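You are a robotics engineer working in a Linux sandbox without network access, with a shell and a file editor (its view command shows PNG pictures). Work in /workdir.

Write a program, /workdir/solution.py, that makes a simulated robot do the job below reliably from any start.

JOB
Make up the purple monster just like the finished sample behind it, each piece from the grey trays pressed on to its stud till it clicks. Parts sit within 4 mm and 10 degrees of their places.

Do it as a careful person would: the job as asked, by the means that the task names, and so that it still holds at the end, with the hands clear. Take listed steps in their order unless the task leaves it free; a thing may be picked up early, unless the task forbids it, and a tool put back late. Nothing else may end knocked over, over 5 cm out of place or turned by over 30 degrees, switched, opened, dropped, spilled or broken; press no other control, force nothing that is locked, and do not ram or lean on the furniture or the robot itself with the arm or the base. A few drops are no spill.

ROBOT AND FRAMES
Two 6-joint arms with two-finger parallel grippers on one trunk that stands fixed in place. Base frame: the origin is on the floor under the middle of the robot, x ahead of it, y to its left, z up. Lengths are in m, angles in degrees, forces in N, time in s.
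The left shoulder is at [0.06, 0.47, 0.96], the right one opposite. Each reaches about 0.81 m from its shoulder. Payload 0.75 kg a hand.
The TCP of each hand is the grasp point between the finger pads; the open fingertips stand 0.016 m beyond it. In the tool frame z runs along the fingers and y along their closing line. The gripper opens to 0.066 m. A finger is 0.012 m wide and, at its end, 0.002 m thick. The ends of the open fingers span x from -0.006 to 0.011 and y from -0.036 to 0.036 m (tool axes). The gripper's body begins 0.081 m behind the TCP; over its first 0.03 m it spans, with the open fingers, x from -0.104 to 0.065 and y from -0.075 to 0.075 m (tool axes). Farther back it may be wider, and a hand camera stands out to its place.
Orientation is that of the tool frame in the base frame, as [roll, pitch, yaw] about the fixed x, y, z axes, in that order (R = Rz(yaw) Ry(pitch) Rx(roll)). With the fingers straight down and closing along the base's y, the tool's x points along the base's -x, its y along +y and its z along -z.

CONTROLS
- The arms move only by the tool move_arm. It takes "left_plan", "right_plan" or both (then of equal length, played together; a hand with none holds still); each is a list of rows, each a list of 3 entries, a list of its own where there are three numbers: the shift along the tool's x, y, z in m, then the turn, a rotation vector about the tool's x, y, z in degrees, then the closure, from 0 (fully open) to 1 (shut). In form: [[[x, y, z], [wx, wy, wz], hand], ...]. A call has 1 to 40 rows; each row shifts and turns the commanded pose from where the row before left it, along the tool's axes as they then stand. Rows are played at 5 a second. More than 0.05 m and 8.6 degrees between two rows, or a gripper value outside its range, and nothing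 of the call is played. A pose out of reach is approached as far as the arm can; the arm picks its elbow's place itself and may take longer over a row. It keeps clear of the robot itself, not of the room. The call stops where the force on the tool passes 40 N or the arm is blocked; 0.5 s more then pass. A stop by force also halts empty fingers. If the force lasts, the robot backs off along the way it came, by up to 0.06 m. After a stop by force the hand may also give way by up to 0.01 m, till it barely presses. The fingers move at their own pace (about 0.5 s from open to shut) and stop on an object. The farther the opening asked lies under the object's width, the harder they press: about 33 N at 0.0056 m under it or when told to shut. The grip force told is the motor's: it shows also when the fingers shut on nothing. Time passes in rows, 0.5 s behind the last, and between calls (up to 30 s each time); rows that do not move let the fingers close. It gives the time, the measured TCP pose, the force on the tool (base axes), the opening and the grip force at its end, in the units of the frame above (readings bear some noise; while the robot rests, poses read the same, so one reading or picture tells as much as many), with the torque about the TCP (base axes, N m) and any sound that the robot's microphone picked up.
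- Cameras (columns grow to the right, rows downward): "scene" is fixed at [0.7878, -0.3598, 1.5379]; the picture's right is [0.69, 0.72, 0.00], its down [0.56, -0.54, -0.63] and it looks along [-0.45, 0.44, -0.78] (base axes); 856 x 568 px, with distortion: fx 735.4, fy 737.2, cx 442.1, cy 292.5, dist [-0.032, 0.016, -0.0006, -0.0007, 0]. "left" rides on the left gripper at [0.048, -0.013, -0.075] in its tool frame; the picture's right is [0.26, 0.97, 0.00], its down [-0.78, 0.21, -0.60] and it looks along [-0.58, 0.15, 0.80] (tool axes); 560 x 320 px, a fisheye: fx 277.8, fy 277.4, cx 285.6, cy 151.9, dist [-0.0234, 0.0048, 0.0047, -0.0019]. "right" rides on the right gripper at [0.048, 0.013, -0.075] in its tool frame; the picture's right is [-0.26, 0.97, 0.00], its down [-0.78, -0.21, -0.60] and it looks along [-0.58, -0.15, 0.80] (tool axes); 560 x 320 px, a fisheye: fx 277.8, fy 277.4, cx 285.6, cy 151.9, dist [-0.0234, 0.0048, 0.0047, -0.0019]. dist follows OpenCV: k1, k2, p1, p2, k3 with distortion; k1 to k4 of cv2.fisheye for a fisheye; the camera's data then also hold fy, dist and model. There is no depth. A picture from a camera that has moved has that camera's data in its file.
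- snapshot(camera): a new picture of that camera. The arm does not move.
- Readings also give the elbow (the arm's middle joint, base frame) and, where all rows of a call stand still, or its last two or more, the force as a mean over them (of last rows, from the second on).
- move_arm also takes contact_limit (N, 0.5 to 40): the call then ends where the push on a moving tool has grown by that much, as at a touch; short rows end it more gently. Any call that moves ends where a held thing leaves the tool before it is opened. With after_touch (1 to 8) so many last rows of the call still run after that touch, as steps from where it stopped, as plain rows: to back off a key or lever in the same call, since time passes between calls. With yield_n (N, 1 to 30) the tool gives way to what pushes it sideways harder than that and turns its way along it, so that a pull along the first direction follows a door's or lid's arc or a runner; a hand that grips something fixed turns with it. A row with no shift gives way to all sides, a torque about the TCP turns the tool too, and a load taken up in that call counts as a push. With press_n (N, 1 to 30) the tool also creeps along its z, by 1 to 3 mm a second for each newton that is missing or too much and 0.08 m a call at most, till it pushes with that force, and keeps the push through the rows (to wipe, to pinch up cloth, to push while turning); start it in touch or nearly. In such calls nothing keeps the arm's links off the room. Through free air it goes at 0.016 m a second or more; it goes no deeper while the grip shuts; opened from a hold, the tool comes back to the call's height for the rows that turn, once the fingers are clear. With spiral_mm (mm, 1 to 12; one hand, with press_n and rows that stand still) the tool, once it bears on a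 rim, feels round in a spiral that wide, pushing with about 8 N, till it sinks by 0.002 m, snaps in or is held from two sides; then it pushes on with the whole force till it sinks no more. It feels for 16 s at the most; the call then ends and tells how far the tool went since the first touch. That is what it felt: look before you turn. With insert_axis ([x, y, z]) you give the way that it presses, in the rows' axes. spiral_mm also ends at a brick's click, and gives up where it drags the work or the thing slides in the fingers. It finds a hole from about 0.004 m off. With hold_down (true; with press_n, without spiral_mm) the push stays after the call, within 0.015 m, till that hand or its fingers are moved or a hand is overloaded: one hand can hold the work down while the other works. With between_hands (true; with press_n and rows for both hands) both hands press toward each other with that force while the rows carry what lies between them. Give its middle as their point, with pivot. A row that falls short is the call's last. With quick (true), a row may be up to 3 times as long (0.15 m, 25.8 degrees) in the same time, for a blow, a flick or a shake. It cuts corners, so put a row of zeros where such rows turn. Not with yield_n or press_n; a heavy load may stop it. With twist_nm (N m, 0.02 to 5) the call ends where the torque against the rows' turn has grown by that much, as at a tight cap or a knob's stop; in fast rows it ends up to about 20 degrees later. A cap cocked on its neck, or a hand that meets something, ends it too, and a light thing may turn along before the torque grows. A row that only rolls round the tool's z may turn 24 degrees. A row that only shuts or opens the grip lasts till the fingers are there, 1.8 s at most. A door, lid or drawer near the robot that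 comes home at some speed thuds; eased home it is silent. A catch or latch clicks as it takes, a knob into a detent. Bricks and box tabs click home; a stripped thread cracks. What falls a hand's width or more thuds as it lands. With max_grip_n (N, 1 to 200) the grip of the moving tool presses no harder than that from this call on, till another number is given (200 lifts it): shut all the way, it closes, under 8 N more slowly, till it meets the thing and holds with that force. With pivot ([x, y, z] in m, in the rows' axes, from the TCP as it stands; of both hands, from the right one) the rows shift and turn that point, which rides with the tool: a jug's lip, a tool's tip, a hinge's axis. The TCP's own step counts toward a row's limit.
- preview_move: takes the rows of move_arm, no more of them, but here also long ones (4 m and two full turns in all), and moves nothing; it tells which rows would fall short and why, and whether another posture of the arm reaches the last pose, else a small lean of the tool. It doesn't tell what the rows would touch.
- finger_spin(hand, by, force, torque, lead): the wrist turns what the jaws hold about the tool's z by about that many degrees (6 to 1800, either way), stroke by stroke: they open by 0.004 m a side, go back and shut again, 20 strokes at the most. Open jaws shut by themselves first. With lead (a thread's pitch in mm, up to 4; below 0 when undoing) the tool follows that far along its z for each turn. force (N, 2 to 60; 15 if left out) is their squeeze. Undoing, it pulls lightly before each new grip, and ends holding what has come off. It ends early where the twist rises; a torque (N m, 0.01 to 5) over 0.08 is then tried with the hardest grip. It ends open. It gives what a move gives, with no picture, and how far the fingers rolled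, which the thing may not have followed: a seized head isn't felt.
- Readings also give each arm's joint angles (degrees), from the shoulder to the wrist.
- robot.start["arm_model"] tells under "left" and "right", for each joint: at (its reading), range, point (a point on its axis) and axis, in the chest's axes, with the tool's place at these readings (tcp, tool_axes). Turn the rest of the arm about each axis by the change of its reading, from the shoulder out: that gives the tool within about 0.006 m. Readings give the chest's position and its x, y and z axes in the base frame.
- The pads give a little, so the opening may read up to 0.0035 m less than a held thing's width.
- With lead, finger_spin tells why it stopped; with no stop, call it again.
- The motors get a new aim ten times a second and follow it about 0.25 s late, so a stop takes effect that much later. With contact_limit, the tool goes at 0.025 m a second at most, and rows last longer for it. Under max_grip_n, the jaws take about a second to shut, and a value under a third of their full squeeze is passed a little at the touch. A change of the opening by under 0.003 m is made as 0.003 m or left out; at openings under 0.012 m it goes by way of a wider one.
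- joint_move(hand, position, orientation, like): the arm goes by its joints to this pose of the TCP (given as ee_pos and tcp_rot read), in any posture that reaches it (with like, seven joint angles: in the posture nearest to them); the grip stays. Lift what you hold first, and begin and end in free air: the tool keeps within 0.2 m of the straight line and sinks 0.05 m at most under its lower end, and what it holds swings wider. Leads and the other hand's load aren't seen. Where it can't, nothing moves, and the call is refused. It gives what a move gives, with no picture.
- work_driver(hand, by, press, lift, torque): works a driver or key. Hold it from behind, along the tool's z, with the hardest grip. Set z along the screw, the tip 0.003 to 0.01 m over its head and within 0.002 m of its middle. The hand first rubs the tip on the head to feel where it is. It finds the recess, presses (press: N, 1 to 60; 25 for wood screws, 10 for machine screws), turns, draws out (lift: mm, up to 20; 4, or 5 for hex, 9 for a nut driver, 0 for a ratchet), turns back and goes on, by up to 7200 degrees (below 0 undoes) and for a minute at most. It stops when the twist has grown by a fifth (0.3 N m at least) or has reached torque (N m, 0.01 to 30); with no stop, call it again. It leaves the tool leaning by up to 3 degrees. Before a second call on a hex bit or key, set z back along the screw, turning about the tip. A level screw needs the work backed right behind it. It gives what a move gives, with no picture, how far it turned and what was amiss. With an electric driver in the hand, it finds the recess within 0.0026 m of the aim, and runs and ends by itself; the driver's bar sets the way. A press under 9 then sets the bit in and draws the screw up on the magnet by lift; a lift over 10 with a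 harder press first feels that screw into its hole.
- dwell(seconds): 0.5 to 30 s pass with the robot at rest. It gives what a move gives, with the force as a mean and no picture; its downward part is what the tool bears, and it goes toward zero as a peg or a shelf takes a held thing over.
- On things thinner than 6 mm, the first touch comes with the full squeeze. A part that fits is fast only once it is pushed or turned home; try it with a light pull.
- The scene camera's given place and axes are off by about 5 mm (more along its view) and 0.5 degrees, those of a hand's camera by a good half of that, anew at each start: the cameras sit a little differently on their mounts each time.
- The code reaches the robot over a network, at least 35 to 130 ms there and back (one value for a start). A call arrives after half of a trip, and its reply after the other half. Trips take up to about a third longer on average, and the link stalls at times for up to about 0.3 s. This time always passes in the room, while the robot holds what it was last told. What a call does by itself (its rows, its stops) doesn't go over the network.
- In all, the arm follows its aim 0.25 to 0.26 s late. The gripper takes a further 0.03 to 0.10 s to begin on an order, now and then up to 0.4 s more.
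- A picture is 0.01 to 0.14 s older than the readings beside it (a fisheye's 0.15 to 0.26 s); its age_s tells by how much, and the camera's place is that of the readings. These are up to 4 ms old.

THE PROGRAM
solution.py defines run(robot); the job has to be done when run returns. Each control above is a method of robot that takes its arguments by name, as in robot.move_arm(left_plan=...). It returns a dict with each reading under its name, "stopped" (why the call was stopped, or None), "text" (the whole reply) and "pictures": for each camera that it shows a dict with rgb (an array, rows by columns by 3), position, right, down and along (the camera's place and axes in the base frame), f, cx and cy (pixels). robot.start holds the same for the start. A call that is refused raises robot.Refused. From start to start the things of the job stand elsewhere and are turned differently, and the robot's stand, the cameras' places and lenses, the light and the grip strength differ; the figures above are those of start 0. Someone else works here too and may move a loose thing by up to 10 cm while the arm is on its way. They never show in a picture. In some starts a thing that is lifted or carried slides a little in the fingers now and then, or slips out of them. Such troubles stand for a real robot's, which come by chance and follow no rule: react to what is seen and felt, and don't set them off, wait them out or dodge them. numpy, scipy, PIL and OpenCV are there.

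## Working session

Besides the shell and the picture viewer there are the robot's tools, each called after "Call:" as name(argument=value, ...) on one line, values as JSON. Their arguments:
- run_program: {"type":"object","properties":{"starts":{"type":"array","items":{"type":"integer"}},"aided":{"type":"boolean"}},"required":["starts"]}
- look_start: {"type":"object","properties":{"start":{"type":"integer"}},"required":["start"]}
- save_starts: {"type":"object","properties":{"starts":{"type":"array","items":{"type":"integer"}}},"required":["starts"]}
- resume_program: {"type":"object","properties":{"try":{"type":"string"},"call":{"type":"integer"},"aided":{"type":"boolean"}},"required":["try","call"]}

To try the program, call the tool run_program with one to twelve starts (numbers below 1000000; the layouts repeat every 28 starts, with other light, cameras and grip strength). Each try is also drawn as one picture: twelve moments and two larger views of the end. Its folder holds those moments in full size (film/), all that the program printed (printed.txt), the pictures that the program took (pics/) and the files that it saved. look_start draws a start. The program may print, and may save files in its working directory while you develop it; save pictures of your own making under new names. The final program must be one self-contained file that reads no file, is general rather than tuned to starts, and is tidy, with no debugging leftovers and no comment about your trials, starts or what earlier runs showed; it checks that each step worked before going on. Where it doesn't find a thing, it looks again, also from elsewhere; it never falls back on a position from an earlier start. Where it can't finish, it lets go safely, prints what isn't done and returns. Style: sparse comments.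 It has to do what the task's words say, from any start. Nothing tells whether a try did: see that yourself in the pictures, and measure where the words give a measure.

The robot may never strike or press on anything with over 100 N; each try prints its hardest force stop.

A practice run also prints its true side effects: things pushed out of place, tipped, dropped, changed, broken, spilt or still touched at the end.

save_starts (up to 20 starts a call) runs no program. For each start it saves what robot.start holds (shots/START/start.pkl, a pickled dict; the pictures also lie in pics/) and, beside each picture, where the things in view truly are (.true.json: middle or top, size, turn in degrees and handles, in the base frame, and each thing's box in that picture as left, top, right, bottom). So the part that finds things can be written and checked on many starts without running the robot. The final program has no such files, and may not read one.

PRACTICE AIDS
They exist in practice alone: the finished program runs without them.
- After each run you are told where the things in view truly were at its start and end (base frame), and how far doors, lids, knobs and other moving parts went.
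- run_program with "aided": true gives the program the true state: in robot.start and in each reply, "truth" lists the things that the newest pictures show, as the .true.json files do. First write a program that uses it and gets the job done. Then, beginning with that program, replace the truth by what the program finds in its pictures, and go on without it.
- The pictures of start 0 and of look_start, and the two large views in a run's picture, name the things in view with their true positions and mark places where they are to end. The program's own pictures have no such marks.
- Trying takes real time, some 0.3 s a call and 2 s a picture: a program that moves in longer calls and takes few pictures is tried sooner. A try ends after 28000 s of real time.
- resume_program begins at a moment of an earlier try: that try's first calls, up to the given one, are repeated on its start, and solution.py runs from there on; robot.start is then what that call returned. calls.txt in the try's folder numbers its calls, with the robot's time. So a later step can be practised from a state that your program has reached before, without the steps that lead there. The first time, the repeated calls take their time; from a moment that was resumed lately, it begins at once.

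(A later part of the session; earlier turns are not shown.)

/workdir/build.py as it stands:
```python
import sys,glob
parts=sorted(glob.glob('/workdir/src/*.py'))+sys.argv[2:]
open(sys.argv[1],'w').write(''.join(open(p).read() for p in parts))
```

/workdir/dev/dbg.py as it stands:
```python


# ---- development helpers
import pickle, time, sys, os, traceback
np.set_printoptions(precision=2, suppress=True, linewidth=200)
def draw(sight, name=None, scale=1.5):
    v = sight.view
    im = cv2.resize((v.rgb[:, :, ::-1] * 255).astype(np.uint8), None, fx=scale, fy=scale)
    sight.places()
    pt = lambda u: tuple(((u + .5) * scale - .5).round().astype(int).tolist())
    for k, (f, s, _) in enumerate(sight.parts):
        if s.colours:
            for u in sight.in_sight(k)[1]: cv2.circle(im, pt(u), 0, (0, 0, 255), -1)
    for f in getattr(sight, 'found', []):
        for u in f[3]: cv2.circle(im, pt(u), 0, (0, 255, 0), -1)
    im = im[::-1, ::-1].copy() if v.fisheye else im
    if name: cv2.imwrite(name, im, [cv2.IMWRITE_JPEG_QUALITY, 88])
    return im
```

```bash
cd /workdir; python build.py solution.py dev/dbg.py dev/log.py; cat tmp/sm.py; ls runs/023_start13 | head; for s in 13 14 15; do echo == $s; grep -h -E "DROP|FELL" runs/023_start$s/log.txt | cut -c1-130 | awk '{$1=$1};1' | grep -v "tilt" | head -70; done | head -120
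```

```text
import sys,re,glob
def summary(path,full=True):
    out=[]; cur=''
    for L in open(path):
        m=re.match(r'\s*(\d+)\s+(.*)',L)
        if not m: continue
        c,t=int(m[1]),m[2]
        if t.startswith('advance') or t.startswith('inspect') or t.startswith('END'): out.append(cur); cur='%d %s:'%(c,t.replace('advance ','') if not t.startswith('inspect') else 'inspect')
        elif t.startswith('look'): n=t.split()[1]; cur=cur.replace('@@',n)
        elif t.startswith('take_hold'): cur+=' drag' if 'body' in t else ' '+t.split()[1][0].upper()+'pick@@'
        elif t.startswith('set_down'): cur+=' down'
        elif t.startswith('find'): cur+=' FIND '+t[5:]
        elif t.startswith('study'): cur+=' study'
        elif t.startswith('push '): cur+=' |'
        elif t.startswith('pushed'):
            g=re.findall(r'-?\d+\.\d*',t); cur+='%.1f%s '%(float(g[2]),'S' if 'snap' in t else '')
        elif t.startswith('TROUBLE'): cur+=' !!'+t[8:]+'(%d)'%c
        elif t.startswith('LOST'): cur+=' LOST@@'+t[5:].replace("'",'')
        elif t.startswith(('HEARD','STOPPED','Traceback')): cur+=' '+t[:60]+'(%d)'%c
        elif t.startswith('JUMP') and c>5: cur+=' J'
    out.append(cur); return [o for o in out if o]
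if __name__=='__main__':
    for d in sorted(glob.glob('/workdir/runs/'+sys.argv[1]+'*')):
        print('==',d.split('/')[-1])
        for o in summary(d+'/log.txt'):
            if len(sys.argv)<3 or re.search(r'!!|HEARD|STOPPED|Trace|END|\|.*\|| J',o): print(o[:330])
calls.txt
film
film.png
log.txt
pics
printed.txt
replies.pkl
solution.py
state0024.pkl
state0054.pkl
== 13
48 DROP red-handed arm <414 512 819 h31 t0>
51 FELL monster red-handed arm [0.423, 0.513, 0.764] -59.0 90
104 DROP second ear <390 239 847 h57 t2>
107 FELL monster ear [0.448, 0.282, 0.763] -22.0 0
107 FELL monster ear [0.446, 0.014, 0.766] -87.0 90
166 DROP first horn <330 307 828 h93 t1>
169 FELL monster horn [0.299, 0.309, 0.761] 120.0 90
169 FELL monster horn [0.45, 0.563, 0.765] 104.0 90
219 DROP second horn <449 532 816 h-65 t0>
222 FELL monster horn [0.338, 0.289, 0.771] 2.0 90
222 FELL monster horn [0.455, 0.529, 0.765] 119.0 90
298 DROP yellow-handed arm <375 454 820 h29 t0>
301 FELL monster yellow-handed arm [0.381, 0.452, 0.76] -69.0 90
354 DROP first ear <439 229 844 h58 t13>
357 FELL monster ear [0.458, 0.273, 0.763] -12.0 0
357 FELL monster ear [0.435, 0.206, 0.763] -16.0 0
584 DROP red-footed leg <412 350 827 h76 t0>
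587 FELL monster red-footed leg [0.417, 0.353, 0.763] -14.0 90
688 DROP yellow-footed leg <372 551 814 h10 t0>
691 FELL monster yellow-footed leg [0.379, 0.552, 0.767] -80.0 90
889 DROP blue button <393 59 841 h-57 t1>
892 FELL monster belly button [0.398, 0.061, 0.76] -84.0 0
892 FELL monster belly button [0.384, -0.133, 0.76] -85.0 0
938 DROP orange button <369 -37 813 h54 t1>
941 FELL monster belly button [0.359, 0.219, 0.801] -114.0 0
941 FELL monster belly button [0.373, -0.04, 0.76] -78.0 0
987 DROP nose <361 -9 811 h57 t0>
990 FELL monster nose [0.365, -0.01, 0.762] -75.0 0
1073 DROP big eye <449 -106 818 h43 t1>
1076 FELL monster big eye [0.452, -0.108, 0.766] -81.0 0
1137 DROP first small eye <392 67 850 h-61 t1>
1140 FELL monster small eye [0.396, 0.025, 0.762] 91.0 125
1140 FELL monster small eye [0.379, -0.078, 0.765] -85.0 0
1227 DROP second small eye <401 86 845 h-103 t16>
1230 FELL monster small eye [0.378, 0.526, 0.764] 43.0 90
1230 FELL monster small eye [0.405, 0.097, 0.763] -139.0 43
== 14
52 DROP yellow-handed arm <471 340 822 h33 t0>
55 FELL monster yellow-handed arm [0.479, 0.341, 0.76] -57.0 90
111 DROP first ear <404 -17 810 h1 t4>
114 FELL monster ear [0.421, -0.126, 0.766] -81.0 90
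114 FELL monster ear [0.403, -0.02, 0.762] -101.0 90
154 DROP first horn <444 216 828 h60 t1>
157 FELL monster horn [0.512, 0.57, 0.765] 102.0 90
157 FELL monster horn [0.454, 0.217, 0.761] 177.0 90
219 DROP second horn <522 551 883 h-71 t0>
222 FELL monster horn [0.53, 0.545, 0.765] 106.0 90
222 FELL monster horn [0.497, 0.169, 0.771] 151.0 90
340 DROP red-handed arm <504 429 822 h34 t1>
343 FELL monster red-handed arm [0.511, 0.428, 0.764] -56.0 90
403 DROP second ear <389 0 809 h37 t4>
406 FELL monster ear [0.402, 0.042, 0.762] 49.0 90
406 FELL monster ear [0.403, -0.02, 0.762] -99.0 90
457 DROP red-footed leg <513 196 828 h89 t0>
460 FELL monster red-footed leg [0.518, 0.199, 0.763] -1.0 90
527 DROP yellow-footed leg <447 452 816 h19 t1>
530 FELL monster yellow-footed leg [0.457, 0.452, 0.767] -71.0 90
779 DROP blue button <412 -20 834 h-74 t25>
782 FELL monster belly button [0.489, -0.078, 0.763] 110.0 90
782 FELL monster belly button [0.393, -0.249, 0.76] -88.0 0
855 DROP orange button <456 -68 827 h79 t20>
858 FELL monster belly button [0.382, 0.15, 0.801] -121.0 0
858 FELL monster belly button [0.461, -0.068, 0.76] -84.0 0
906 DROP nose <415 108 863 h74 t30>
909 FELL monster nose [0.396, 0.003, 0.758] -120.0 90
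1014 DROP big eye <473 -267 839 h109 t37>
1017 FELL monster big eye [0.476, -0.265, 0.766] -86.0 0
1071 DROP first small eye <410 -158 815 h41 t1>
1074 FELL monster small eye [0.387, -0.085, 0.765] -88.0 0
1074 FELL monster small eye [0.411, -0.16, 0.765] -90.0 0
1153 DROP second small eye <430 43 849 h-95 t19>
1156 FELL monster small eye [0.435, 0.046, 0.794] -126.0 3
1156 FELL monster small eye [0.456, 0.145, 0.807] -117.0 0
== 15
48 DROP red-handed arm <427 478 822 h23 t1>
51 FELL monster red-handed arm [0.432, 0.477, 0.764] -71.0 90
123 DROP second ear <425 227 844 h48 t4>
126 FELL monster ear [0.448, 0.257, 0.793] -39.0 90
126 FELL monster ear [0.43, -0.017, 0.766] -87.0 90
349 DROP first horn <286 263 829 h120 t15>
352 FELL monster horn [0.16, 0.34, 0.011] -20.0 90
352 FELL monster horn [0.435, 0.511, 0.765] 93.0 90
588 DROP yellow-handed arm <356 457 814 h8 t1>
591 FELL monster yellow-handed arm [0.353, 0.457, 0.764] -81.0 90
645 DROP first ear <424 -10 809 h17 t2>
648 FELL monster ear [0.321, 0.138, 0.793] 173.0 90
648 FELL monster ear [0.414, 0.01, 0.766] 62.0 90
3843 DROP blue button <394 188 884 h-40 t16>
3846 FELL monster belly button [0.391, 0.188, 0.798] -68.0 0
3846 FELL monster belly button [0.356, -0.126, 0.76] -87.0 0
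3895 DROP orange button <345 -13 809 h58 t1>
3898 FELL monster belly button [0.386, 0.236, 0.801] -167.0 0
3898 FELL monster belly button [0.343, -0.016, 0.76] -78.0 0
3938 DROP nose <432 -47 831 h-52 t21>
3941 FELL monster nose [0.434, -0.048, 0.762] -83.0 0
4115 DROP big eye <413 -83 811 h47 t0>
4118 FELL monster big eye [0.411, -0.085, 0.766] -84.0 0
4159 DROP first small eye <330 154 855 h-37 t1>
4162 FELL monster small eye [0.383, 0.133, 0.761] -54.0 0
4162 FELL monster small eye [0.353, -0.07, 0.765] -87.0 0
4200 DROP second small eye <259 208 857 h172 t12>
4203 FELL monster small eye [0.317, 0.184, 0.807] -67.0 0
4203 FELL monster small eye [0.283, 0.211, 0.8] 50.0 125
```

```bash
cd /workdir/tmp; python sm.py 023_start13 | cut -c1-260; grep -h BELIEF ../runs/023_start13/log.txt | cut -c1-120 | head -50
```

```text
== 023_start13
24 red-handed arm False: drag Lpick14 !!the held thing left the tool(51)
54 red-handed arm True: FIND red-handed arm Lpick18 |5.0 1.8 1.6 1.4 1.0 0.7 -0.4S 
93 second ear False: Lpick26 !!the held thing left the tool(107)
109 second ear True: FIND second ear Lpick30 !!the second ear lies otherwise than thought(113)
116 second ear True: drag Lpick35 !!the second ear lies otherwise than thought(134)
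137 second ear True: !!no hand can take the second ear(139)
141 first horn False: drag Lpick40 !!the held thing left the tool(169)
172 first horn True: FIND first horn Lpick44 |2.3 1.7 1.4 0.8 0.2 -1.0S 
208 second horn False: Lpick52 !!the held thing left the tool(222)
225 second horn True: FIND second horn Lpick56 |6.1 5.7 5.3 10.9  |5.8 5.3 4.5 3.7 3.2 -1.7S 
274 yellow-handed arm False: drag LOST68[second small eye] Lpick69 !!the held thing left the tool(301)
304 yellow-handed arm True: FIND yellow-handed arm Lpick73 |3.4 2.8 2.4 1.9 1.5 1.1 -0.4S 
341 first ear False: Lpick81 !!the held thing left the tool(357)
359 first ear True: FIND first ear LOST86[tray] !!the first ear was not found(421)
423 first ear True: FIND first ear !!the first ear was not found(486)
488 first ear True: FIND first ear !!the first ear was not found(551)
553 red-footed leg False: drag Lpick171 LOST171[red-footed leg] !!the red-footed leg is not where it was(569)
572 red-footed leg True: FIND red-footed leg Lpick173 !!the held thing left the tool(587)
590 red-footed leg True: FIND red-footed leg LOST176[second ear] drag drag LOST182[body, first small eye, second small eye] FIND body LOST183[first ear] drag LOST184[second small eye] Lpick187 |3.7 2.9 2.3 2.2 1.8 1.3 -0.2S 
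665 yellow-footed leg False: drag Lpick198 !!the held thing left the tool(691)
694 yellow-footed leg True: FIND yellow-footed leg Lpick202 LOST206[first ear] |5.7 2.2 2.0 1.9 1.7 1.5 1.4 0.1S 
733 inspect:
738 second ear False: drag LOST212[blue button, first small eye] LOST212[first small eye] LOST212[second small eye] LOST213[first small eye] LOST213[second small eye] drag Lpick218 !!the second ear lies otherwise than thought(766)
769 second ear True: Lpick220 !!the second ear lies otherwise than thought(773)
776 second ear True: !!no hand can take the second ear(778)
780 second ear True: !!no hand can take the second ear(782)
784 first ear False: FIND first ear LOST223[orange button] drag !!no hand can take the first ear(800)
802 first ear True: !!no hand can take the first ear(804)
806 first ear True: !!no hand can take the first ear(808)
810 first ear True: !!no hand can take the first ear(812)
814 inspect:
818 second ear False: drag !!no hand can take the second ear(832)
834 second ear True: !!no hand can take the second ear(836)
838 second ear True: !!no hand can take the second ear(840)
842 second ear True: !!no hand can take the second ear(844)
846 first ear False: drag !!no hand can take the first ear(859)
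861 first ear True: !!no hand can take the first ear(863)
865 first ear True: !!no hand can take the first ear(867)
869 first ear True: !!no hand can take the first ear(871)
873 inspect:
877 blue button False: Lpick246 LOST246[big eye] !!the held thing left the tool(892)
894 blue button True: FIND blue button Lpick250 LOST250[second small eye] |3.2 1.2 1.0 0.8 0.6 0.3 -0.1S 
927 orange button False: Rpick258 down !!the held thing left the tool(941)
944 orange button True: FIND orange button Lpick262 |3.2 1.1 0.5S 
974 nose False: Rpick269 down !!the held thing left the tool(990)
993 nose True: FIND nose Lpick273 down
1017 nose True: Lpick279 !!the nose lies otherwise than thought(1021)
1024 nose True: Lpick281 !!the nose lies otherwise than thought(1028)
1031 nose True: Lpick283 down
1053 nose True: Lpick289 !!the nose lies otherwise than thought(1057)
1060 big eye False: Rpick290 down !!the held thing left the tool(1076)
1079 big eye True: FIND big eye Rpick294 down
1098 big eye True: Lpick300 |2.5 1.4 1.1 0.4S 
1127 first small eye False: Lpick307 !!the held thing left the tool(1140)
1142 first small eye True: FIND first small eye Lpick311 down
1164 first small eye True: Lpick317 LOST317[first small eye] !!the first small eye is not where it was(1168)
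1171 first small eye True: FIND first small eye Lpick319 !!the fingers missed the first small eye(1182)
1185 first small eye True: Lpick322 down
1207 first small eye True: Lpick328 !!the first small eye lies otherwise than thought(1211)
1214 second small eye False: Lpick329 !!the held thing left the tool(1230)
1232 second small eye True: FIND second small eye LOST334[second small eye] Lpick335 !!the fingers missed the second small eye(1246)
1249 second small eye True: Lpick338 !!the fingers missed the second small eye(1259)
1262 second small eye True: Lpick341 LOST341[second small eye] !!the second small eye is not where it was(1266)
1268 inspect:
1274 nose False: Lpick345 down
1294 nose False: Lpick350 !!the nose lies otherwise than thought(1296)
1299 nose True: Lpick352 down
1321 nose True: Lpick358 !!the nose lies otherwise than thought(1325)
1328 nose True: Lpick360 down
1349 nose True: Lpick366 !!the nose lies otherwise than thought(1353)
1356 nose True: Lpick368 down
1378 nose True: Lpick374 !!the nose lies otherwise than thought(1382)
1385 first small eye False: Lpick375 down
1404 first small eye False: Lpick380 LOST380[first small eye] !!the first small eye is not where it was(1407)
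1410 first small eye True: FIND first small eye Lpick382 down
1430 first small eye True: Lpick388 LOST389[first small eye] !!the first small eye is not where it was(1436)
1439 first small eye True: FIND first small eye Lpick391 down
1460 first small eye True: Lpick397 |8.4 7.4 5.2 6.0  |8.5 7.8 5.4 6.3  LOST406[second small eye] |8.0 6.3 2.4 1.6 0.9 0.2 -0.7 -1.0 -1.2 -1.5 5.7  LOST409[second small eye] |8.4 2.1 1.9 1.8 1.7 1.6 1.5 2.4  |3.7 3.1 2.8 2.6 2.8 2.8 2.6 2.4 3.8  |7.5 3.5 3.4 3
1576 first small eye True: down Lpick422 !!the first small eye lies otherwise than thought(1590)
1593 second small eye False: FIND second small eye Lpick424 !!the fingers missed the second small eye(1605)
1608 second small eye True: Lpick427 !!the fingers missed the second small eye(1619)
1622 second small eye True: Lpick430 !!the fingers missed the second small eye(1632)
1635 second small eye True: Lpick433 !!the fingers missed the second small eye(1646)
1649 inspect:
1653 nose False: Lpick437 down
1672 nose False: Lpick442 !!the nose lies otherwise than thought(1674)
1677 nose True: Lpick444 down
1699 nose True: Lpick450 !!the nose lies otherwise than thought(1703)
1706 nose True: Lpick452 !!the nose lies otherwise than thought(1710)
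1713 nose True: Lpick454 down
1735 nose True: Lpick460 !!the nose sits badly in the hand(1748)
1751 first small eye False: down Lpick465 !!the first small eye lies otherwise than thought(1761)
1764 first small eye True: Lpick467 !!the fingers missed the first small eye(1775)
1778 first small eye True: Lpick470 !!the fingers missed the first small eye(1788)
1791 first small eye True: Lpick473 !!the fingers missed the first small eye(1801)
1804 second small eye False: Lpick475 !!the fingers missed the second small eye(1812)
1815 second small eye True: Lpick478 !!the fingers missed the second small eye(1825)
1828 second small eye True: Lpick481 !!the fingers missed the second small eye(1838)
1841 second small eye True: Lpick484 !!the fingers missed the second small eye(1851)
1854 inspect:
1861 END real 3394 cpu 761:
  56  BELIEF red-handed arm [415.23 513.06 765.05] [ 0.86  0.51 -0.02]
 111  BELIEF second ear [438.53 280.82 763.56] [-0.52 -0.16  0.84]
 132  BELIEF second ear [441.6  281.17 761.76] [-0.79 -0.58 -0.22]
 174  BELIEF first horn [294.48 310.73 757.95] [-0.03  0.99 -0.13]
 227  BELIEF second horn [451.23 528.07 762.76] [ 0.46 -0.88 -0.11]
 306  BELIEF yellow-handed arm [378.44 453.23 759.17] [ 0.93  0.38 -0.02]
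 631  BELIEF red-footed leg [412.04 353.21 763.54] [ 0.24  0.97 -0.  ]
 696  BELIEF yellow-footed leg [376.58 551.05 766.94] [ 0.98  0.18 -0.03]
 764  BELIEF second ear [480.51 254.02 763.32] [-0.51  0.02  0.86]
 771  BELIEF second ear [481.87 252.81 761.62] [-0.8  -0.38 -0.46]
 896  BELIEF blue button [393.03  60.9  759.92] [-0.07  0.07  1.  ]
 946  BELIEF orange button [367.8  -39.67 759.95] [-0.1   0.08  0.99]
 995  BELIEF nose [358.23  -9.7  764.57] [-0.58 -0.73 -0.35]
1019  BELIEF nose [423.99 526.49 763.74] [ 0.    1.   -0.04]
1026  BELIEF nose [424.24 526.15 762.71] [-0.85 -0.08 -0.53]
1033  BELIEF nose [423.35 525.56 764.46] [-0.12 -0.87 -0.49]
1055  BELIEF nose [421.09 556.31 763.83] [0.   1.   0.01]
1081  BELIEF big eye [ 446.69 -108.07  765.64] [-0.02 -0.02  1.  ]
1100  BELIEF big eye [359.55 -14.24 765.16] [-0.02 -0.03  1.  ]
1144  BELIEF first small eye [391.24  23.38 764.07] [ 0.65 -0.36 -0.67]
1166  BELIEF first small eye [373.19 524.04 765.61] [ 0.01 -0.99 -0.12]
1173  BELIEF first small eye [373.54 524.34 762.59] [ 0.11  0.58 -0.81]
1187  BELIEF first small eye [373.82 523.85 763.67] [ 0.22  0.42 -0.88]
1209  BELIEF first small eye [374.16 524.17 765.26] [-0.02  1.    0.04]
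1238  BELIEF second small eye [443.49 148.22 806.07] [-0.93 -0.02 -0.36]
1251  BELIEF second small eye [440.74 135.79 809.77] [-0.9  -0.03 -0.43]
1264  BELIEF second small eye [439.14 134.91 810.64] [-0.84 -0.25 -0.48]
1274  BELIEF nose [421.5  556.12 762.63] [-0.84  0.1  -0.53]
1294  BELIEF nose [421.23 587.73 765.32] [-0.01  1.    0.02]
1301  BELIEF nose [421.09 587.89 762.99] [-0.85 -0.18 -0.5 ]
1323  BELIEF nose [419.89 590.24 764.06] [ 0.02  1.   -0.02]
1330  BELIEF nose [420.07 589.87 762.96] [-0.81 -0.09 -0.58]
1351  BELIEF nose [419.64 591.27 764.85] [-0.1   0.99  0.  ]
1358  BELIEF nose [420.1  590.66 762.67] [-0.93 -0.36  0.03]
1380  BELIEF nose [421.3  585.61 762.92] [-0.01  1.   -0.  ]
1385  BELIEF first small eye [376.82 524.33 763.74] [ 0.03 -0.68 -0.73]
1404  BELIEF first small eye [405.16 525.82 763.51] [-0.01 -1.   -0.02]
1412  BELIEF first small eye [405.77 528.95 763.71] [ 0.68  0.35 -0.65]
1432  BELIEF first small eye [419.74 516.56 766.74] [-0.11 -0.99 -0.02]
1441  BELIEF first small eye [421.57 516.86 763.42] [ 0.71  0.14 -0.69]
1462  BELIEF first small eye [414.73 519.77 765.85] [-0.13  0.98 -0.15]
1588  BELIEF first small eye [438.73 524.9  766.37] [-0.    1.    0.05]
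1595  BELIEF second small eye [426.97 223.58 802.44] [ 0.4  -0.68 -0.61]
1610  BELIEF second small eye [427.28 223.96 802.48] [ 0.4  -0.68 -0.61]
1624  BELIEF second small eye [427.55 224.18 802.5 ] [ 0.41 -0.68 -0.61]
1637  BELIEF second small eye [427.6  224.25 802.51] [ 0.41 -0.68 -0.61]
1653  BELIEF nose [422.88 584.24 762.78] [-0.8  -0.22 -0.56]
1672  BELIEF nose [421.72 587.34 765.54] [ 0.01  1.   -0.  ]
1679  BELIEF nose [421.72 587.48 762.37] [-0.89  0.2  -0.42]
1701  BELIEF nose [422.2  603.4  764.07] [ 0.02  1.   -0.01]
```

Call:
run_program(starts=[1,5,16,17,18,19,20,21,22,23,24,25], aided=true)

```text
start 1: the program ran to its end; ended at 2967 s after 1545 calls; force stops 0; side effects: none; picture: runs/024_start1/film.png
truly, at the start (base frame, m): monster body middle [0.502, 0.247, 0.771], turned 84.0 degrees; monster big eye middle [0.5, -0.081, 0.766], turned -99.0 degrees; monster nose middle [0.508, -0.026, 0.762], turned -99.0 degrees; monster small eye middle [0.446, 0.099, 0.765], turned -99.0 degrees; monster belly button middle [0.438, 0.045, 0.76], turned -99.0 degrees; monster horn middle [0.507, 0.655, 0.765], turned 97.0 degrees; monster ear middle [0.525, 0.087, 0.766], turned -99.0 degrees; monster yellow-handed arm middle [0.453, 0.507, 0.764], turned -79.0 degrees; monster red-footed leg middle [0.423, 0.67, 0.767], turned -79.0 degrees; monster small eye middle [0.43, -0.009, 0.765], turned -99.0 degrees; monster belly button middle [0.422, -0.064, 0.76], turned -99.0 degrees; monster horn middle [0.526, 0.562, 0.765], turned 97.0 degrees; monster ear middle [0.516, 0.028, 0.766], turned -99.0 degrees; monster red-handed arm middle [0.432, 0.615, 0.764], turned -79.0 degrees; monster yellow-footed leg middle [0.445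, 0.562, 0.767], turned -79.0 degrees; face tray middle [0.473, 0.009, 0.755], turned -99.0 degrees
truly, at the end (base frame, m): monster body middle [0.404, 0.235, 0.771], turned -94.0 degrees; monster big eye middle [0.445, 0.231, 0.808], turned -44.0 degrees; monster nose middle [0.41, 0.234, 0.804], turned -54.0 degrees; monster small eye middle [0.432, 0.198, 0.807], turned -134.0 degrees; monster belly button middle [0.364, 0.257, 0.801], turned -84.0 degrees; monster horn middle [0.495, 0.203, 0.771], turned 86.0 degrees; monster ear middle [0.435, 0.16, 0.771], turned 176.0 degrees; monster yellow-handed arm middle [0.395, 0.323, 0.771], turned -4.0 degrees; monster red-footed leg middle [0.304, 0.267, 0.771], turned 86.0 degrees; monster small eye middle [0.437, 0.266, 0.807], turned -89.0 degrees; monster belly button middle [0.361, 0.219, 0.801], turned -54.0 degrees; monster horn middle [0.498, 0.253, 0.771], turned 86.0 degrees; monster ear middle [0.446, 0.304, 0.771], turned -4.0 degrees; monster red-handed arm middle [0.382, 0.148, 0.771], turned 176.0 degrees; monster yellow-footed leg middle [0.3, 0.217, 0.771], turned 86.0 degrees; limb tray middle [0.468, 0.592, 0.755], turned -79.0 degrees
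truly, parts that move: row counter button slides from 0 (shut) to 4 (open) mm: -0 at the start, -0 to -0 on the way, -0 at the end
All pieces are on.

start 5: the program ran to its end; ended at 1958 s after 951 calls; force stops 0; side effects: none; picture: runs/024_start5/film.png
truly, at the start (base frame, m): monster body middle [0.533, 0.153, 0.771], turned -152.0 degrees; monster big eye middle [0.533, -0.255, 0.766], turned -86.0 degrees; monster nose middle [0.529, -0.201, 0.762], turned -86.0 degrees; monster small eye middle [0.44, -0.092, 0.765], turned -86.0 degrees; monster belly button middle [0.445, -0.147, 0.76], turned -86.0 degrees; monster horn middle [0.54, 0.57, 0.765], turned 91.0 degrees; monster ear middle [0.52, -0.086, 0.766], turned -86.0 degrees; monster yellow-handed arm middle [0.472, 0.429, 0.764], turned -85.0 degrees; monster red-footed leg middle [0.458, 0.593, 0.767], turned -85.0 degrees; monster small eye middle [0.449, -0.202, 0.765], turned -86.0 degrees; monster belly button middle [0.453, -0.257, 0.76], turned -86.0 degrees; monster horn middle [0.549, 0.476, 0.765], turned 91.0 degrees; monster ear middle [0.525, -0.146, 0.766], turned -86.0 degrees; monster red-handed arm middle [0.462, 0.538, 0.764], turned -85.0 degrees; monster yellow-footed leg middle [0.469, 0.484, 0.767], turned -85.0 degrees; face tray middle [0.487, -0.174, 0.755], turned -86.0 degrees
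truly, at the end (base frame, m): monster body middle [0.476, 0.107, 0.771], turned 67.0 degrees; monster big eye middle [0.438, 0.124, 0.808], turned -131.0 degrees; monster nose middle [0.47, 0.11, 0.804], turned 29.0 degrees; monster small eye middle [0.435, 0.088, 0.807], turned -89.0 degrees; monster belly button middle [0.507, 0.073, 0.801], turned 153.0 degrees; monster horn middle [0.401, 0.167, 0.771], turned -113.0 degrees; monster ear middle [0.471, 0.188, 0.771], turned -23.0 degrees; monster yellow-handed arm middle [0.456, 0.02, 0.771], turned 157.0 degrees; monster red-footed leg middle [0.56, 0.044, 0.771], turned -113.0 degrees; monster small eye middle [0.462, 0.151, 0.807], turned -115.0 degrees; monster belly button middle [0.522, 0.108, 0.801], turned -21.0 degrees; monster horn middle [0.381, 0.121, 0.771], turned -113.0 degrees; monster ear middle [0.414, 0.055, 0.771], turned 157.0 degrees; monster red-handed arm middle [0.525, 0.182, 0.771], turned -23.0 degrees; monster yellow-footed leg middle [0.58, 0.09, 0.771], turned -113.0 degrees; limb tray middle [0.494, 0.511, 0.755], turned -85.0 degrees
All pieces are on.

start 16: the program ran to its end; ended at 1757 s after 848 calls; force stops 0; side effects: none; picture: runs/024_start16/film.png
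truly, at the start (base frame, m): monster body middle [0.355, 0.272, 0.771], turned 37.0 degrees; monster big eye middle [0.4, -0.074, 0.766], turned -92.0 degrees; monster nose middle [0.401, -0.019, 0.762], turned -92.0 degrees; monster small eye middle [0.324, 0.098, 0.765], turned -92.0 degrees; monster belly button middle [0.323, 0.043, 0.76], turned -92.0 degrees; monster horn middle [0.385, 0.667, 0.765], turned 90.0 degrees; monster ear middle [0.404, 0.096, 0.766], turned -92.0 degrees; monster yellow-handed arm middle [0.314, 0.527, 0.764], turned -86.0 degrees; monster red-footed leg middle [0.304, 0.692, 0.767], turned -86.0 degrees; monster small eye middle [0.321, -0.012, 0.765], turned -92.0 degrees; monster belly button middle [0.32, -0.067, 0.76], turned -92.0 degrees; monster horn middle [0.392, 0.572, 0.765], turned 90.0 degrees; monster ear middle [0.403, 0.036, 0.766], turned -92.0 degrees; monster red-handed arm middle [0.306, 0.637, 0.764], turned -86.0 degrees; monster yellow-footed leg middle [0.312, 0.582, 0.767], turned -86.0 degrees; face tray middle [0.362, 0.012, 0.755], turned -92.0 degrees
truly, at the end (base frame, m): monster body middle [0.315, 0.261, 0.771], turned -179.0 degrees; monster big eye middle [0.316, 0.22, 0.808], turned -94.0 degrees; monster nose middle [0.315, 0.255, 0.804], turned -82.0 degrees; monster small eye middle [0.282, 0.23, 0.807], turned -89.0 degrees; monster belly button middle [0.333, 0.303, 0.801], turned -66.0 degrees; monster horn middle [0.342, 0.169, 0.771], turned 1.0 degrees; monster ear middle [0.243, 0.224, 0.771], turned 91.0 degrees; monster yellow-handed arm middle [0.403, 0.278, 0.771], turned -89.0 degrees; monster red-footed leg middle [0.338, 0.363, 0.771], turned 1.0 degrees; monster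 small eye middle [0.35, 0.231, 0.807], turned -40.0 degrees; monster belly button middle [0.295, 0.302, 0.801], turned -63.0 degrees; monster horn middle [0.292, 0.168, 0.771], turned 1.0 degrees; monster ear middle [0.388, 0.226, 0.771], turned -89.0 degrees; monster red-handed arm middle [0.227, 0.275, 0.771], turned 91.0 degrees; monster yellow-footed leg middle [0.288, 0.363, 0.771], turned 1.0 degrees; limb tray middle [0.337, 0.609, 0.755], turned -86.0 degrees
All pieces are on.

start 17: the program ran to its end; ended at 1548 s after 741 calls; force stops 0; side effects: none; picture: runs/024_start17/film.png
truly, at the start (base frame, m): monster body middle [0.478, 0.106, 0.771], turned -127.0 degrees; monster big eye middle [0.479, -0.22, 0.766], turned -94.0 degrees; monster nose middle [0.483, -0.165, 0.762], turned -94.0 degrees; monster small eye middle [0.411, -0.045, 0.765], turned -94.0 degrees; monster belly button middle [0.407, -0.1, 0.76], turned -94.0 degrees; monster horn middle [0.501, 0.559, 0.765], turned 89.0 degrees; monster ear middle [0.491, -0.051, 0.766], turned -94.0 degrees; monster yellow-handed arm middle [0.427, 0.42, 0.764], turned -87.0 degrees; monster red-footed leg middle [0.42, 0.585, 0.767], turned -87.0 degrees; monster small eye middle [0.404, -0.155, 0.765], turned -94.0 degrees; monster belly button middle [0.4, -0.21, 0.76], turned -94.0 degrees; monster horn middle [0.506, 0.464, 0.765], turned 89.0 degrees; monster ear middle [0.487, -0.111, 0.766], turned -94.0 degrees; monster red-handed arm middle [0.421, 0.53, 0.764], turned -87.0 degrees; monster yellow-footed leg middle [0.426, 0.475, 0.767], turned -87.0 degrees; face tray middle [0.445, -0.133, 0.755], turned -94.0 degrees
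truly, at the end (base frame, m): monster body middle [0.414, 0.122, 0.771], turned -170.0 degrees; monster big eye middle [0.421, 0.081, 0.808], turned -68.0 degrees; monster nose middle [0.415, 0.116, 0.804], turned -119.0 degrees; monster small eye middle [0.386, 0.086, 0.807], turned -76.0 degrees; monster belly button middle [0.425, 0.166, 0.801], turned -118.0 degrees; monster horn middle [0.454, 0.035, 0.771], turned 10.0 degrees; monster ear middle [0.349, 0.074, 0.771], turned 100.0 degrees; monster yellow-handed arm middle [0.498, 0.152, 0.771], turned -80.0 degrees; monster red-footed leg middle [0.421, 0.227, 0.771], turned 10.0 degrees; monster small eye middle [0.453, 0.098, 0.807], turned -139.0 degrees; monster belly button middle [0.388, 0.16, 0.801], turned 171.0 degrees; monster horn middle [0.405, 0.026, 0.771], turned -170.0 degrees; monster ear middle [0.491, 0.098, 0.771], turned -80.0 degrees; monster red-handed arm middle [0.325, 0.122, 0.771], turned 100.0 degrees; monster yellow-footed leg middle [0.372, 0.218, 0.771], turned 10.0 degrees; limb tray middle [0.452, 0.502, 0.755], turned -87.0 degrees
All pieces are on.

start 18: the program ran to its end; ended at 1188 s after 545 calls; force stops 0; side effects: none; picture: runs/024_start18/film.png
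truly, at the start (base frame, m): monster body middle [0.339, 0.208, 0.771], turned 147.0 degrees; monster big eye middle [0.375, -0.16, 0.766], turned -95.0 degrees; monster nose middle [0.38, -0.105, 0.762], turned -95.0 degrees; monster small eye middle [0.311, 0.017, 0.765], turned -95.0 degrees; monster belly button middle [0.306, -0.038, 0.76], turned -95.0 degrees; monster horn middle [0.43, 0.583, 0.765], turned 89.0 degrees; monster ear middle [0.39, 0.01, 0.766], turned -95.0 degrees; monster yellow-handed arm middle [0.356, 0.444, 0.764], turned -87.0 degrees; monster red-footed leg middle [0.349, 0.609, 0.767], turned -87.0 degrees; monster small eye middle [0.301, -0.093, 0.765], turned -95.0 degrees; monster belly button middle [0.296, -0.147, 0.76], turned -95.0 degrees; monster horn middle [0.436, 0.488, 0.765], turned 89.0 degrees; monster ear middle [0.385, -0.05, 0.766], turned -95.0 degrees; monster red-handed arm middle [0.35, 0.554, 0.764], turned -87.0 degrees; monster yellow-footed leg middle [0.355, 0.499, 0.767], turned -87.0 degrees; face tray middle [0.343, -0.071, 0.755], turned -95.0 degrees
truly, at the end (base frame, m): monster body middle [0.339, 0.174, 0.771], turned 166.0 degrees; monster big eye middle [0.329, 0.134, 0.808], turned -55.0 degrees; monster nose middle [0.338, 0.168, 0.804], turned -60.0 degrees; monster small eye middle [0.299, 0.153, 0.807], turned -89.0 degrees; monster belly button middle [0.368, 0.21, 0.801], turned -92.0 degrees; monster horn middle [0.341, 0.078, 0.771], turned 166.0 degrees; monster ear middle [0.26, 0.157, 0.771], turned 76.0 degrees; monster yellow-handed arm middle [0.428, 0.168, 0.771], turned -104.0 degrees; monster red-footed leg middle [0.389, 0.267, 0.771], turned -14.0 degrees; monster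 small eye middle [0.365, 0.136, 0.807], turned -2.0 degrees; monster belly button middle [0.331, 0.219, 0.801], turned -56.0 degrees; monster horn middle [0.292, 0.091, 0.771], turned 166.0 degrees; monster ear middle [0.401, 0.121, 0.771], turned -104.0 degrees; monster red-handed arm middle [0.258, 0.211, 0.771], turned 76.0 degrees; monster yellow-footed leg middle [0.341, 0.279, 0.771], turned -14.0 degrees; limb tray middle [0.381, 0.526, 0.755], turned -87.0 degrees
All pieces are on.

start 19: the program ran to its end; ended at 1741 s after 847 calls; force stops 0; side effects: none; picture: runs/024_start19/film.png
truly, at the start (base frame, m): monster body middle [0.534, 0.317, 0.771], turned 78.0 degrees; monster big eye middle [0.489, -0.113, 0.766], turned -98.0 degrees; monster nose middle [0.498, -0.059, 0.762], turned -98.0 degrees; monster small eye middle [0.435, 0.067, 0.765], turned -98.0 degrees; monster belly button middle [0.427, 0.012, 0.76], turned -98.0 degrees; monster horn middle [0.534, 0.681, 0.765], turned 88.0 degrees; monster ear middle [0.514, 0.055, 0.766], turned -98.0 degrees; monster yellow-handed arm middle [0.456, 0.545, 0.764], turned -89.0 degrees; monster red-footed leg middle [0.454, 0.71, 0.767], turned -89.0 degrees; monster small eye middle [0.419, -0.042, 0.765], turned -98.0 degrees; monster belly button middle [0.411, -0.097, 0.76], turned -98.0 degrees; monster horn middle [0.536, 0.586, 0.765], turned 88.0 degrees; monster ear middle [0.506, -0.005, 0.766], turned -98.0 degrees; monster red-handed arm middle [0.453, 0.655, 0.764], turned -89.0 degrees; monster yellow-footed leg middle [0.457, 0.6, 0.767], turned -89.0 degrees; face tray middle [0.462, -0.023, 0.755], turned -98.0 degrees
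truly, at the end (base frame, m): monster body middle [0.425, 0.219, 0.771], turned 110.0 degrees; monster big eye middle [0.387, 0.206, 0.808], turned -58.0 degrees; monster nose middle [0.42, 0.217, 0.804], turned -111.0 degrees; monster small eye middle [0.386, 0.241, 0.807], turned -113.0 degrees; monster belly button middle [0.471, 0.216, 0.801], turned -78.0 degrees; monster horn middle [0.33, 0.212, 0.771], turned -70.0 degrees; monster ear middle [0.416, 0.139, 0.771], turned -160.0 degrees; monster yellow-handed arm middle [0.47, 0.142, 0.771], turned -160.0 degrees; monster red-footed leg middle [0.53, 0.23, 0.771], turned -70.0 degrees; monster small eye middle [0.409, 0.177, 0.807], turned -84.0 degrees; monster belly button middle [0.458, 0.251, 0.801], turned -116.0 degrees; monster horn middle [0.347, 0.165, 0.771], turned -70.0 degrees; monster ear middle [0.367, 0.275, 0.771], turned 20.0 degrees; monster red-handed arm middle [0.411, 0.307, 0.771], turned 20.0 degrees; monster yellow-footed leg middle [0.513, 0.278, 0.771], turned -70.0 degrees; limb tray middle [0.484, 0.625, 0.755], turned -89.0 degrees
All pieces are on.

start 20: the program ran to its end; ended at 1787 s after 835 calls; force stops 0; side effects: none; picture: runs/024_start20/film.png
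truly, at the start (base frame, m): monster body middle [0.41, 0.211, 0.771], turned 38.0 degrees; monster big eye middle [0.395, -0.204, 0.766], turned -97.0 degrees; monster nose middle [0.401, -0.149, 0.762], turned -97.0 degrees; monster small eye middle [0.335, -0.026, 0.765], turned -97.0 degrees; monster belly button middle [0.328, -0.081, 0.76], turned -97.0 degrees; monster horn middle [0.44, 0.576, 0.765], turned 85.0 degrees; monster ear middle [0.414, -0.035, 0.766], turned -97.0 degrees; monster yellow-handed arm middle [0.355, 0.443, 0.764], turned -91.0 degrees; monster red-footed leg middle [0.361, 0.608, 0.767], turned -91.0 degrees; monster small eye middle [0.322, -0.135, 0.765], turned -97.0 degrees; monster belly button middle [0.316, -0.19, 0.76], turned -97.0 degrees; monster horn middle [0.438, 0.481, 0.765], turned 85.0 degrees; monster ear middle [0.407, -0.095, 0.766], turned -97.0 degrees; monster red-handed arm middle [0.358, 0.553, 0.764], turned -91.0 degrees; monster yellow-footed leg middle [0.358, 0.498, 0.767], turned -91.0 degrees; face tray middle [0.365, -0.115, 0.755], turned -97.0 degrees
truly, at the end (base frame, m): monster body middle [0.336, 0.182, 0.771], turned 89.0 degrees; monster big eye middle [0.295, 0.182, 0.808], turned -60.0 degrees; monster nose middle [0.33, 0.182, 0.804], turned -79.0 degrees; monster small eye middle [0.307, 0.216, 0.807], turned -113.0 degrees; monster belly button middle [0.378, 0.162, 0.801], turned -85.0 degrees; monster horn middle [0.244, 0.158, 0.771], turned -91.0 degrees; monster ear middle [0.301, 0.255, 0.771], turned -1.0 degrees; monster yellow-handed arm middle [0.351, 0.094, 0.771], turned 179.0 degrees; monster red-footed leg middle [0.438, 0.156, 0.771], turned -91.0 degrees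; monster small eye middle [0.306, 0.148, 0.807], turned -79.0 degrees; monster belly button middle [0.378, 0.2, 0.801], turned -87.0 degrees; monster horn middle [0.244, 0.208, 0.771], turned 89.0 degrees; monster ear middle [0.299, 0.11, 0.771], turned 179.0 degrees; monster red-handed arm middle [0.353, 0.269, 0.771], turned -1.0 degrees; monster yellow-footed leg middle [0.439, 0.206, 0.771], turned -91.0 degrees; limb tray middle [0.386, 0.522, 0.755], turned -91.0 degrees
All pieces are on.

start 21: the program ran to its end; ended at 1735 s after 815 calls; force stops 0; side effects: none; picture: runs/024_start21/film.png
truly, at the start (base frame, m): monster body middle [0.34, 0.069, 0.771], turned -20.0 degrees; monster big eye middle [0.324, -0.309, 0.766], turned -89.0 degrees; monster nose middle [0.323, -0.254, 0.762], turned -89.0 degrees; monster small eye middle [0.24, -0.141, 0.765], turned -89.0 degrees; monster belly button middle [0.242, -0.196, 0.76], turned -89.0 degrees; monster horn middle [0.333, 0.485, 0.765], turned 88.0 degrees; monster ear middle [0.32, -0.139, 0.766], turned -89.0 degrees; monster yellow-handed arm middle [0.255, 0.349, 0.764], turned -89.0 degrees; monster red-footed leg middle [0.253, 0.514, 0.767], turned -89.0 degrees; monster small eye middle [0.243, -0.251, 0.765], turned -89.0 degrees; monster belly button middle [0.244, -0.306, 0.76], turned -89.0 degrees; monster horn middle [0.335, 0.39, 0.765], turned 88.0 degrees; monster ear middle [0.322, -0.199, 0.766], turned -89.0 degrees; monster red-handed arm middle [0.252, 0.459, 0.764], turned -89.0 degrees; monster yellow-footed leg middle [0.256, 0.404, 0.767], turned -89.0 degrees; finished sample middle [0.549, 0.117, 0.887], turned -76.0 degrees
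truly, at the end (base frame, m): monster body middle [0.3, 0.122, 0.771], turned 60.0 degrees; monster big eye middle [0.265, 0.142, 0.808], turned 42.0 degrees; monster nose middle [0.295, 0.125, 0.804], turned 0.0 degrees; monster small eye middle [0.257, 0.107, 0.807], turned -134.0 degrees; monster belly button middle [0.327, 0.085, 0.801], turned 155.0 degrees; monster horn middle [0.233, 0.19, 0.771], turned -120.0 degrees; monster ear middle [0.305, 0.203, 0.771], turned -30.0 degrees; monster yellow-handed arm middle [0.271, 0.038, 0.771], turned 150.0 degrees; monster red-footed leg middle [0.377, 0.05, 0.771], turned -120.0 degrees; monster small eye middle [0.291, 0.167, 0.807], turned 109.0 degrees; monster belly button middle [0.346, 0.118, 0.801], turned 142.0 degrees; monster horn middle [0.208, 0.146, 0.771], turned -120.0 degrees; monster ear middle [0.233, 0.077, 0.771], turned 150.0 degrees; monster red-handed arm middle [0.358, 0.19, 0.771], turned -30.0 degrees; monster yellow-footed leg middle [0.402, 0.093, 0.771], turned -120.0 degrees; limb tray middle [0.282, 0.429, 0.755], turned -89.0 degrees
truly, parts that move: counter reset button slides from 0 (shut) to 4 (open) mm: -0 at the start, -0 to -0 on the way, -0 at the end
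All pieces are on.

start 22: the program ran to its end; ended at 1940 s after 916 calls; force stops 0; side effects: none; picture: runs/024_start22/film.png
truly, at the start (base frame, m): monster body middle [0.349, 0.189, 0.771], turned 152.0 degrees; monster big eye middle [0.383, -0.288, 0.766], turned -100.0 degrees; monster nose middle [0.393, -0.233, 0.762], turned -100.0 degrees; monster small eye middle [0.334, -0.106, 0.765], turned -100.0 degrees; monster belly button middle [0.325, -0.16, 0.76], turned -100.0 degrees; monster horn middle [0.388, 0.518, 0.765], turned 94.0 degrees; monster ear middle [0.413, -0.12, 0.766], turned -100.0 degrees; monster yellow-handed arm middle [0.325, 0.374, 0.764], turned -82.0 degrees; monster red-footed leg middle [0.306, 0.538, 0.767], turned -82.0 degrees; monster small eye middle [0.315, -0.214, 0.765], turned -100.0 degrees; monster belly button middle [0.305, -0.269, 0.76], turned -100.0 degrees; monster horn middle [0.401, 0.424, 0.765], turned 94.0 degrees; monster ear middle [0.403, -0.179, 0.766], turned -100.0 degrees; monster red-handed arm middle [0.311, 0.483, 0.764], turned -82.0 degrees; monster yellow-footed leg middle [0.32, 0.429, 0.767], turned -82.0 degrees; face tray middle [0.359, -0.197, 0.755], turned -100.0 degrees
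truly, at the end (base frame, m): monster body middle [0.328, 0.171, 0.771], turned 90.0 degrees; monster big eye middle [0.287, 0.171, 0.808], turned -42.0 degrees; monster nose middle [0.322, 0.171, 0.804], turned -34.0 degrees; monster small eye middle [0.298, 0.205, 0.807], turned -132.0 degrees; monster belly button middle [0.37, 0.152, 0.801], turned -111.0 degrees; monster horn middle [0.236, 0.147, 0.771], turned 90.0 degrees; monster ear middle [0.293, 0.244, 0.771], turned 0.0 degrees; monster yellow-handed arm middle [0.344, 0.083, 0.771], turned 180.0 degrees; monster red-footed leg middle [0.43, 0.146, 0.771], turned -90.0 degrees; monster small eye middle [0.298, 0.137, 0.807], turned -99.0 degrees; monster belly button middle [0.37, 0.19, 0.801], turned -49.0 degrees; monster horn middle [0.236, 0.197, 0.771], turned -90.0 degrees; monster ear middle [0.292, 0.099, 0.771], turned 180.0 degrees; monster red-handed arm middle [0.345, 0.259, 0.771], turned 0.0 degrees; monster yellow-footed leg middle [0.431, 0.196, 0.771], turned -90.0 degrees; limb tray middle [0.344, 0.457, 0.755], turned -82.0 degrees
truly, parts that move: counter reset button slides from 0 (shut) to 4 (open) mm: -0 at the start, -0 to -0 on the way, -0 at the end; row counter button slides from 0 (shut) to 4 (open) mm: -0 at the start, -0 to -0 on the way, -0 at the end
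All pieces are on.

start 23: the program ran to its end; ended at 1584 s after 746 calls; force stops 1, the hardest at 40 N; side effects: none; picture: runs/024_start23/film.png
truly, at the start (base frame, m): monster body middle [0.406, 0.2, 0.771], turned 57.0 degrees; monster big eye middle [0.349, -0.131, 0.766], turned -83.0 degrees; monster nose middle [0.342, -0.077, 0.762], turned -83.0 degrees; monster small eye middle [0.248, 0.027, 0.765], turned -83.0 degrees; monster belly button middle [0.255, -0.028, 0.76], turned -83.0 degrees; monster horn middle [0.362, 0.564, 0.765], turned 88.0 degrees; monster ear middle [0.327, 0.037, 0.766], turned -83.0 degrees; monster yellow-handed arm middle [0.284, 0.427, 0.764], turned -89.0 degrees; monster red-footed leg middle [0.282, 0.592, 0.767], turned -89.0 degrees; monster small eye middle [0.262, -0.082, 0.765], turned -83.0 degrees; monster belly button middle [0.269, -0.137, 0.76], turned -83.0 degrees; monster horn middle [0.365, 0.469, 0.765], turned 88.0 degrees; monster ear middle [0.335, -0.022, 0.766], turned -83.0 degrees; monster red-handed arm middle [0.282, 0.537, 0.764], turned -89.0 degrees; monster yellow-footed leg middle [0.285, 0.482, 0.767], turned -89.0 degrees; face tray middle [0.299, -0.052, 0.755], turned -83.0 degrees
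truly, at the end (base frame, m): monster body middle [0.308, 0.201, 0.771], turned 163.0 degrees; monster big eye middle [0.296, 0.162, 0.808], turned -71.0 degrees; monster nose middle [0.307, 0.195, 0.804], turned -83.0 degrees; monster small eye middle [0.267, 0.182, 0.807], turned -124.0 degrees; monster belly button middle [0.339, 0.236, 0.801], turned -133.0 degrees; monster horn middle [0.306, 0.105, 0.771], turned -17.0 degrees; monster ear middle [0.229, 0.187, 0.771], turned 73.0 degrees; monster yellow-handed arm middle [0.397, 0.191, 0.771], turned -107.0 degrees; monster red-footed leg middle [0.362, 0.292, 0.771], turned -17.0 degrees; monster small eye middle [0.332, 0.163, 0.807], turned -108.0 degrees; monster belly button middle [0.302, 0.247, 0.801], turned -11.0 degrees; monster horn middle [0.258, 0.12, 0.771], turned -17.0 degrees; monster ear middle [0.367, 0.146, 0.771], turned -107.0 degrees; monster red-handed arm middle [0.229, 0.242, 0.771], turned 73.0 degrees; monster yellow-footed leg middle [0.314, 0.306, 0.771], turned -17.0 degrees; limb tray middle [0.312, 0.508, 0.755], turned -89.0 degrees
All pieces are on.

start 24: the program ran to its end; ended at 1326 s after 600 calls; force stops 0; side effects: none; picture: runs/024_start24/film.png
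truly, at the start (base frame, m): monster body middle [0.394, 0.191, 0.771], turned 171.0 degrees; monster big eye middle [0.335, -0.223, 0.766], turned -98.0 degrees; monster nose middle [0.342, -0.169, 0.762], turned -98.0 degrees; monster small eye middle [0.279, -0.044, 0.765], turned -98.0 degrees; monster belly button middle [0.272, -0.098, 0.76], turned -98.0 degrees; monster horn middle [0.372, 0.504, 0.765], turned 95.0 degrees; monster ear middle [0.358, -0.055, 0.766], turned -98.0 degrees; monster yellow-handed arm middle [0.313, 0.358, 0.764], turned -81.0 degrees; monster red-footed leg middle [0.288, 0.521, 0.767], turned -81.0 degrees; monster small eye middle [0.264, -0.153, 0.765], turned -98.0 degrees; monster belly button middle [0.256, -0.207, 0.76], turned -98.0 degrees; monster horn middle [0.387, 0.41, 0.765], turned 95.0 degrees; monster ear middle [0.35, -0.114, 0.766], turned -98.0 degrees; monster red-handed arm middle [0.295, 0.466, 0.764], turned -81.0 degrees; monster yellow-footed leg middle [0.306, 0.412, 0.767], turned -81.0 degrees; finished sample middle [0.58, 0.17, 0.887], turned -90.0 degrees
truly, at the end (base frame, m): monster body middle [0.341, 0.152, 0.771], turned 161.0 degrees; monster big eye middle [0.328, 0.113, 0.808], turned -46.0 degrees; monster nose middle [0.339, 0.146, 0.804], turned -66.0 degrees; monster small eye middle [0.299, 0.134, 0.807], turned -63.0 degrees; monster belly button middle [0.373, 0.186, 0.801], turned -24.0 degrees; monster horn middle [0.288, 0.072, 0.771], turned 161.0 degrees; monster ear middle [0.261, 0.141, 0.771], turned 71.0 degrees; monster yellow-handed arm middle [0.43, 0.139, 0.771], turned -109.0 degrees; monster red-footed leg middle [0.397, 0.241, 0.771], turned -19.0 degrees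; monster small eye middle [0.364, 0.113, 0.807], turned 164.0 degrees; monster belly button middle [0.337, 0.198, 0.801], turned -42.0 degrees; monster horn middle [0.336, 0.056, 0.771], turned -19.0 degrees; monster ear middle [0.398, 0.095, 0.771], turned -109.0 degrees; monster red-handed arm middle [0.263, 0.195, 0.771], turned 71.0 degrees; monster yellow-footed leg middle [0.35, 0.257, 0.771], turned -19.0 degrees; limb tray middle [0.329, 0.442, 0.755], turned -81.0 degrees
truly, parts that move: counter reset button slides from 0 (shut) to 4 (open) mm: -0 at the start, -0 to -0 on the way, -0 at the end
All pieces are on.

start 25: the program ran to its end; ended at 2399 s after 1122 calls; force stops 0; side effects: none; picture: runs/024_start25/film.png
truly, at the start (base frame, m): monster body middle [0.448, 0.295, 0.771], turned 105.0 degrees; monster big eye middle [0.48, -0.16, 0.766], turned -97.0 degrees; monster nose middle [0.487, -0.105, 0.762], turned -97.0 degrees; monster small eye middle [0.422, 0.019, 0.765], turned -97.0 degrees; monster belly button middle [0.415, -0.036, 0.76], turned -97.0 degrees; monster horn middle [0.534, 0.585, 0.765], turned 90.0 degrees; monster ear middle [0.501, 0.009, 0.766], turned -97.0 degrees; monster yellow-handed arm middle [0.462, 0.445, 0.764], turned -86.0 degrees; monster red-footed leg middle [0.452, 0.609, 0.767], turned -86.0 degrees; monster small eye middle [0.408, -0.09, 0.765], turned -97.0 degrees; monster belly button middle [0.402, -0.145, 0.76], turned -97.0 degrees; monster horn middle [0.541, 0.49, 0.765], turned 90.0 degrees; monster ear middle [0.494, -0.05, 0.766], turned -97.0 degrees; monster red-handed arm middle [0.454, 0.554, 0.764], turned -86.0 degrees; monster yellow-footed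 leg middle [0.46, 0.5, 0.767], turned -86.0 degrees; face tray middle [0.451, -0.07, 0.755], turned -97.0 degrees
truly, at the end (base frame, m): monster body middle [0.424, 0.191, 0.771], turned 118.0 degrees; monster big eye middle [0.387, 0.172, 0.808], turned -63.0 degrees; monster nose middle [0.418, 0.189, 0.804], turned -73.0 degrees; monster small eye middle [0.381, 0.207, 0.807], turned -100.0 degrees; monster belly button middle [0.47, 0.194, 0.801], turned -77.0 degrees; monster horn middle [0.353, 0.126, 0.771], turned -62.0 degrees; monster ear middle [0.358, 0.239, 0.771], turned 28.0 degrees; monster yellow-handed arm middle [0.479, 0.121, 0.771], turned -152.0 degrees; monster red-footed leg middle [0.526, 0.217, 0.771], turned -62.0 degrees; monster small eye middle [0.413, 0.147, 0.807], turned -99.0 degrees; monster belly button middle [0.452, 0.228, 0.801], turned -67.0 degrees; monster horn middle [0.33, 0.171, 0.771], turned 118.0 degrees; monster ear middle [0.425, 0.111, 0.771], turned -152.0 degrees; monster red-handed arm middle [0.397, 0.277, 0.771], turned 28.0 degrees; monster yellow-footed leg middle [0.502, 0.261, 0.771], turned -62.0 degrees; limb tray middle [0.486, 0.527, 0.755], turned -86.0 degrees
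truly, parts that move: counter reset button slides from 0 (shut) to 4 (open) mm: -0 at the start, -0 to -0 on the way, -0 at the end
All pieces are on.
```

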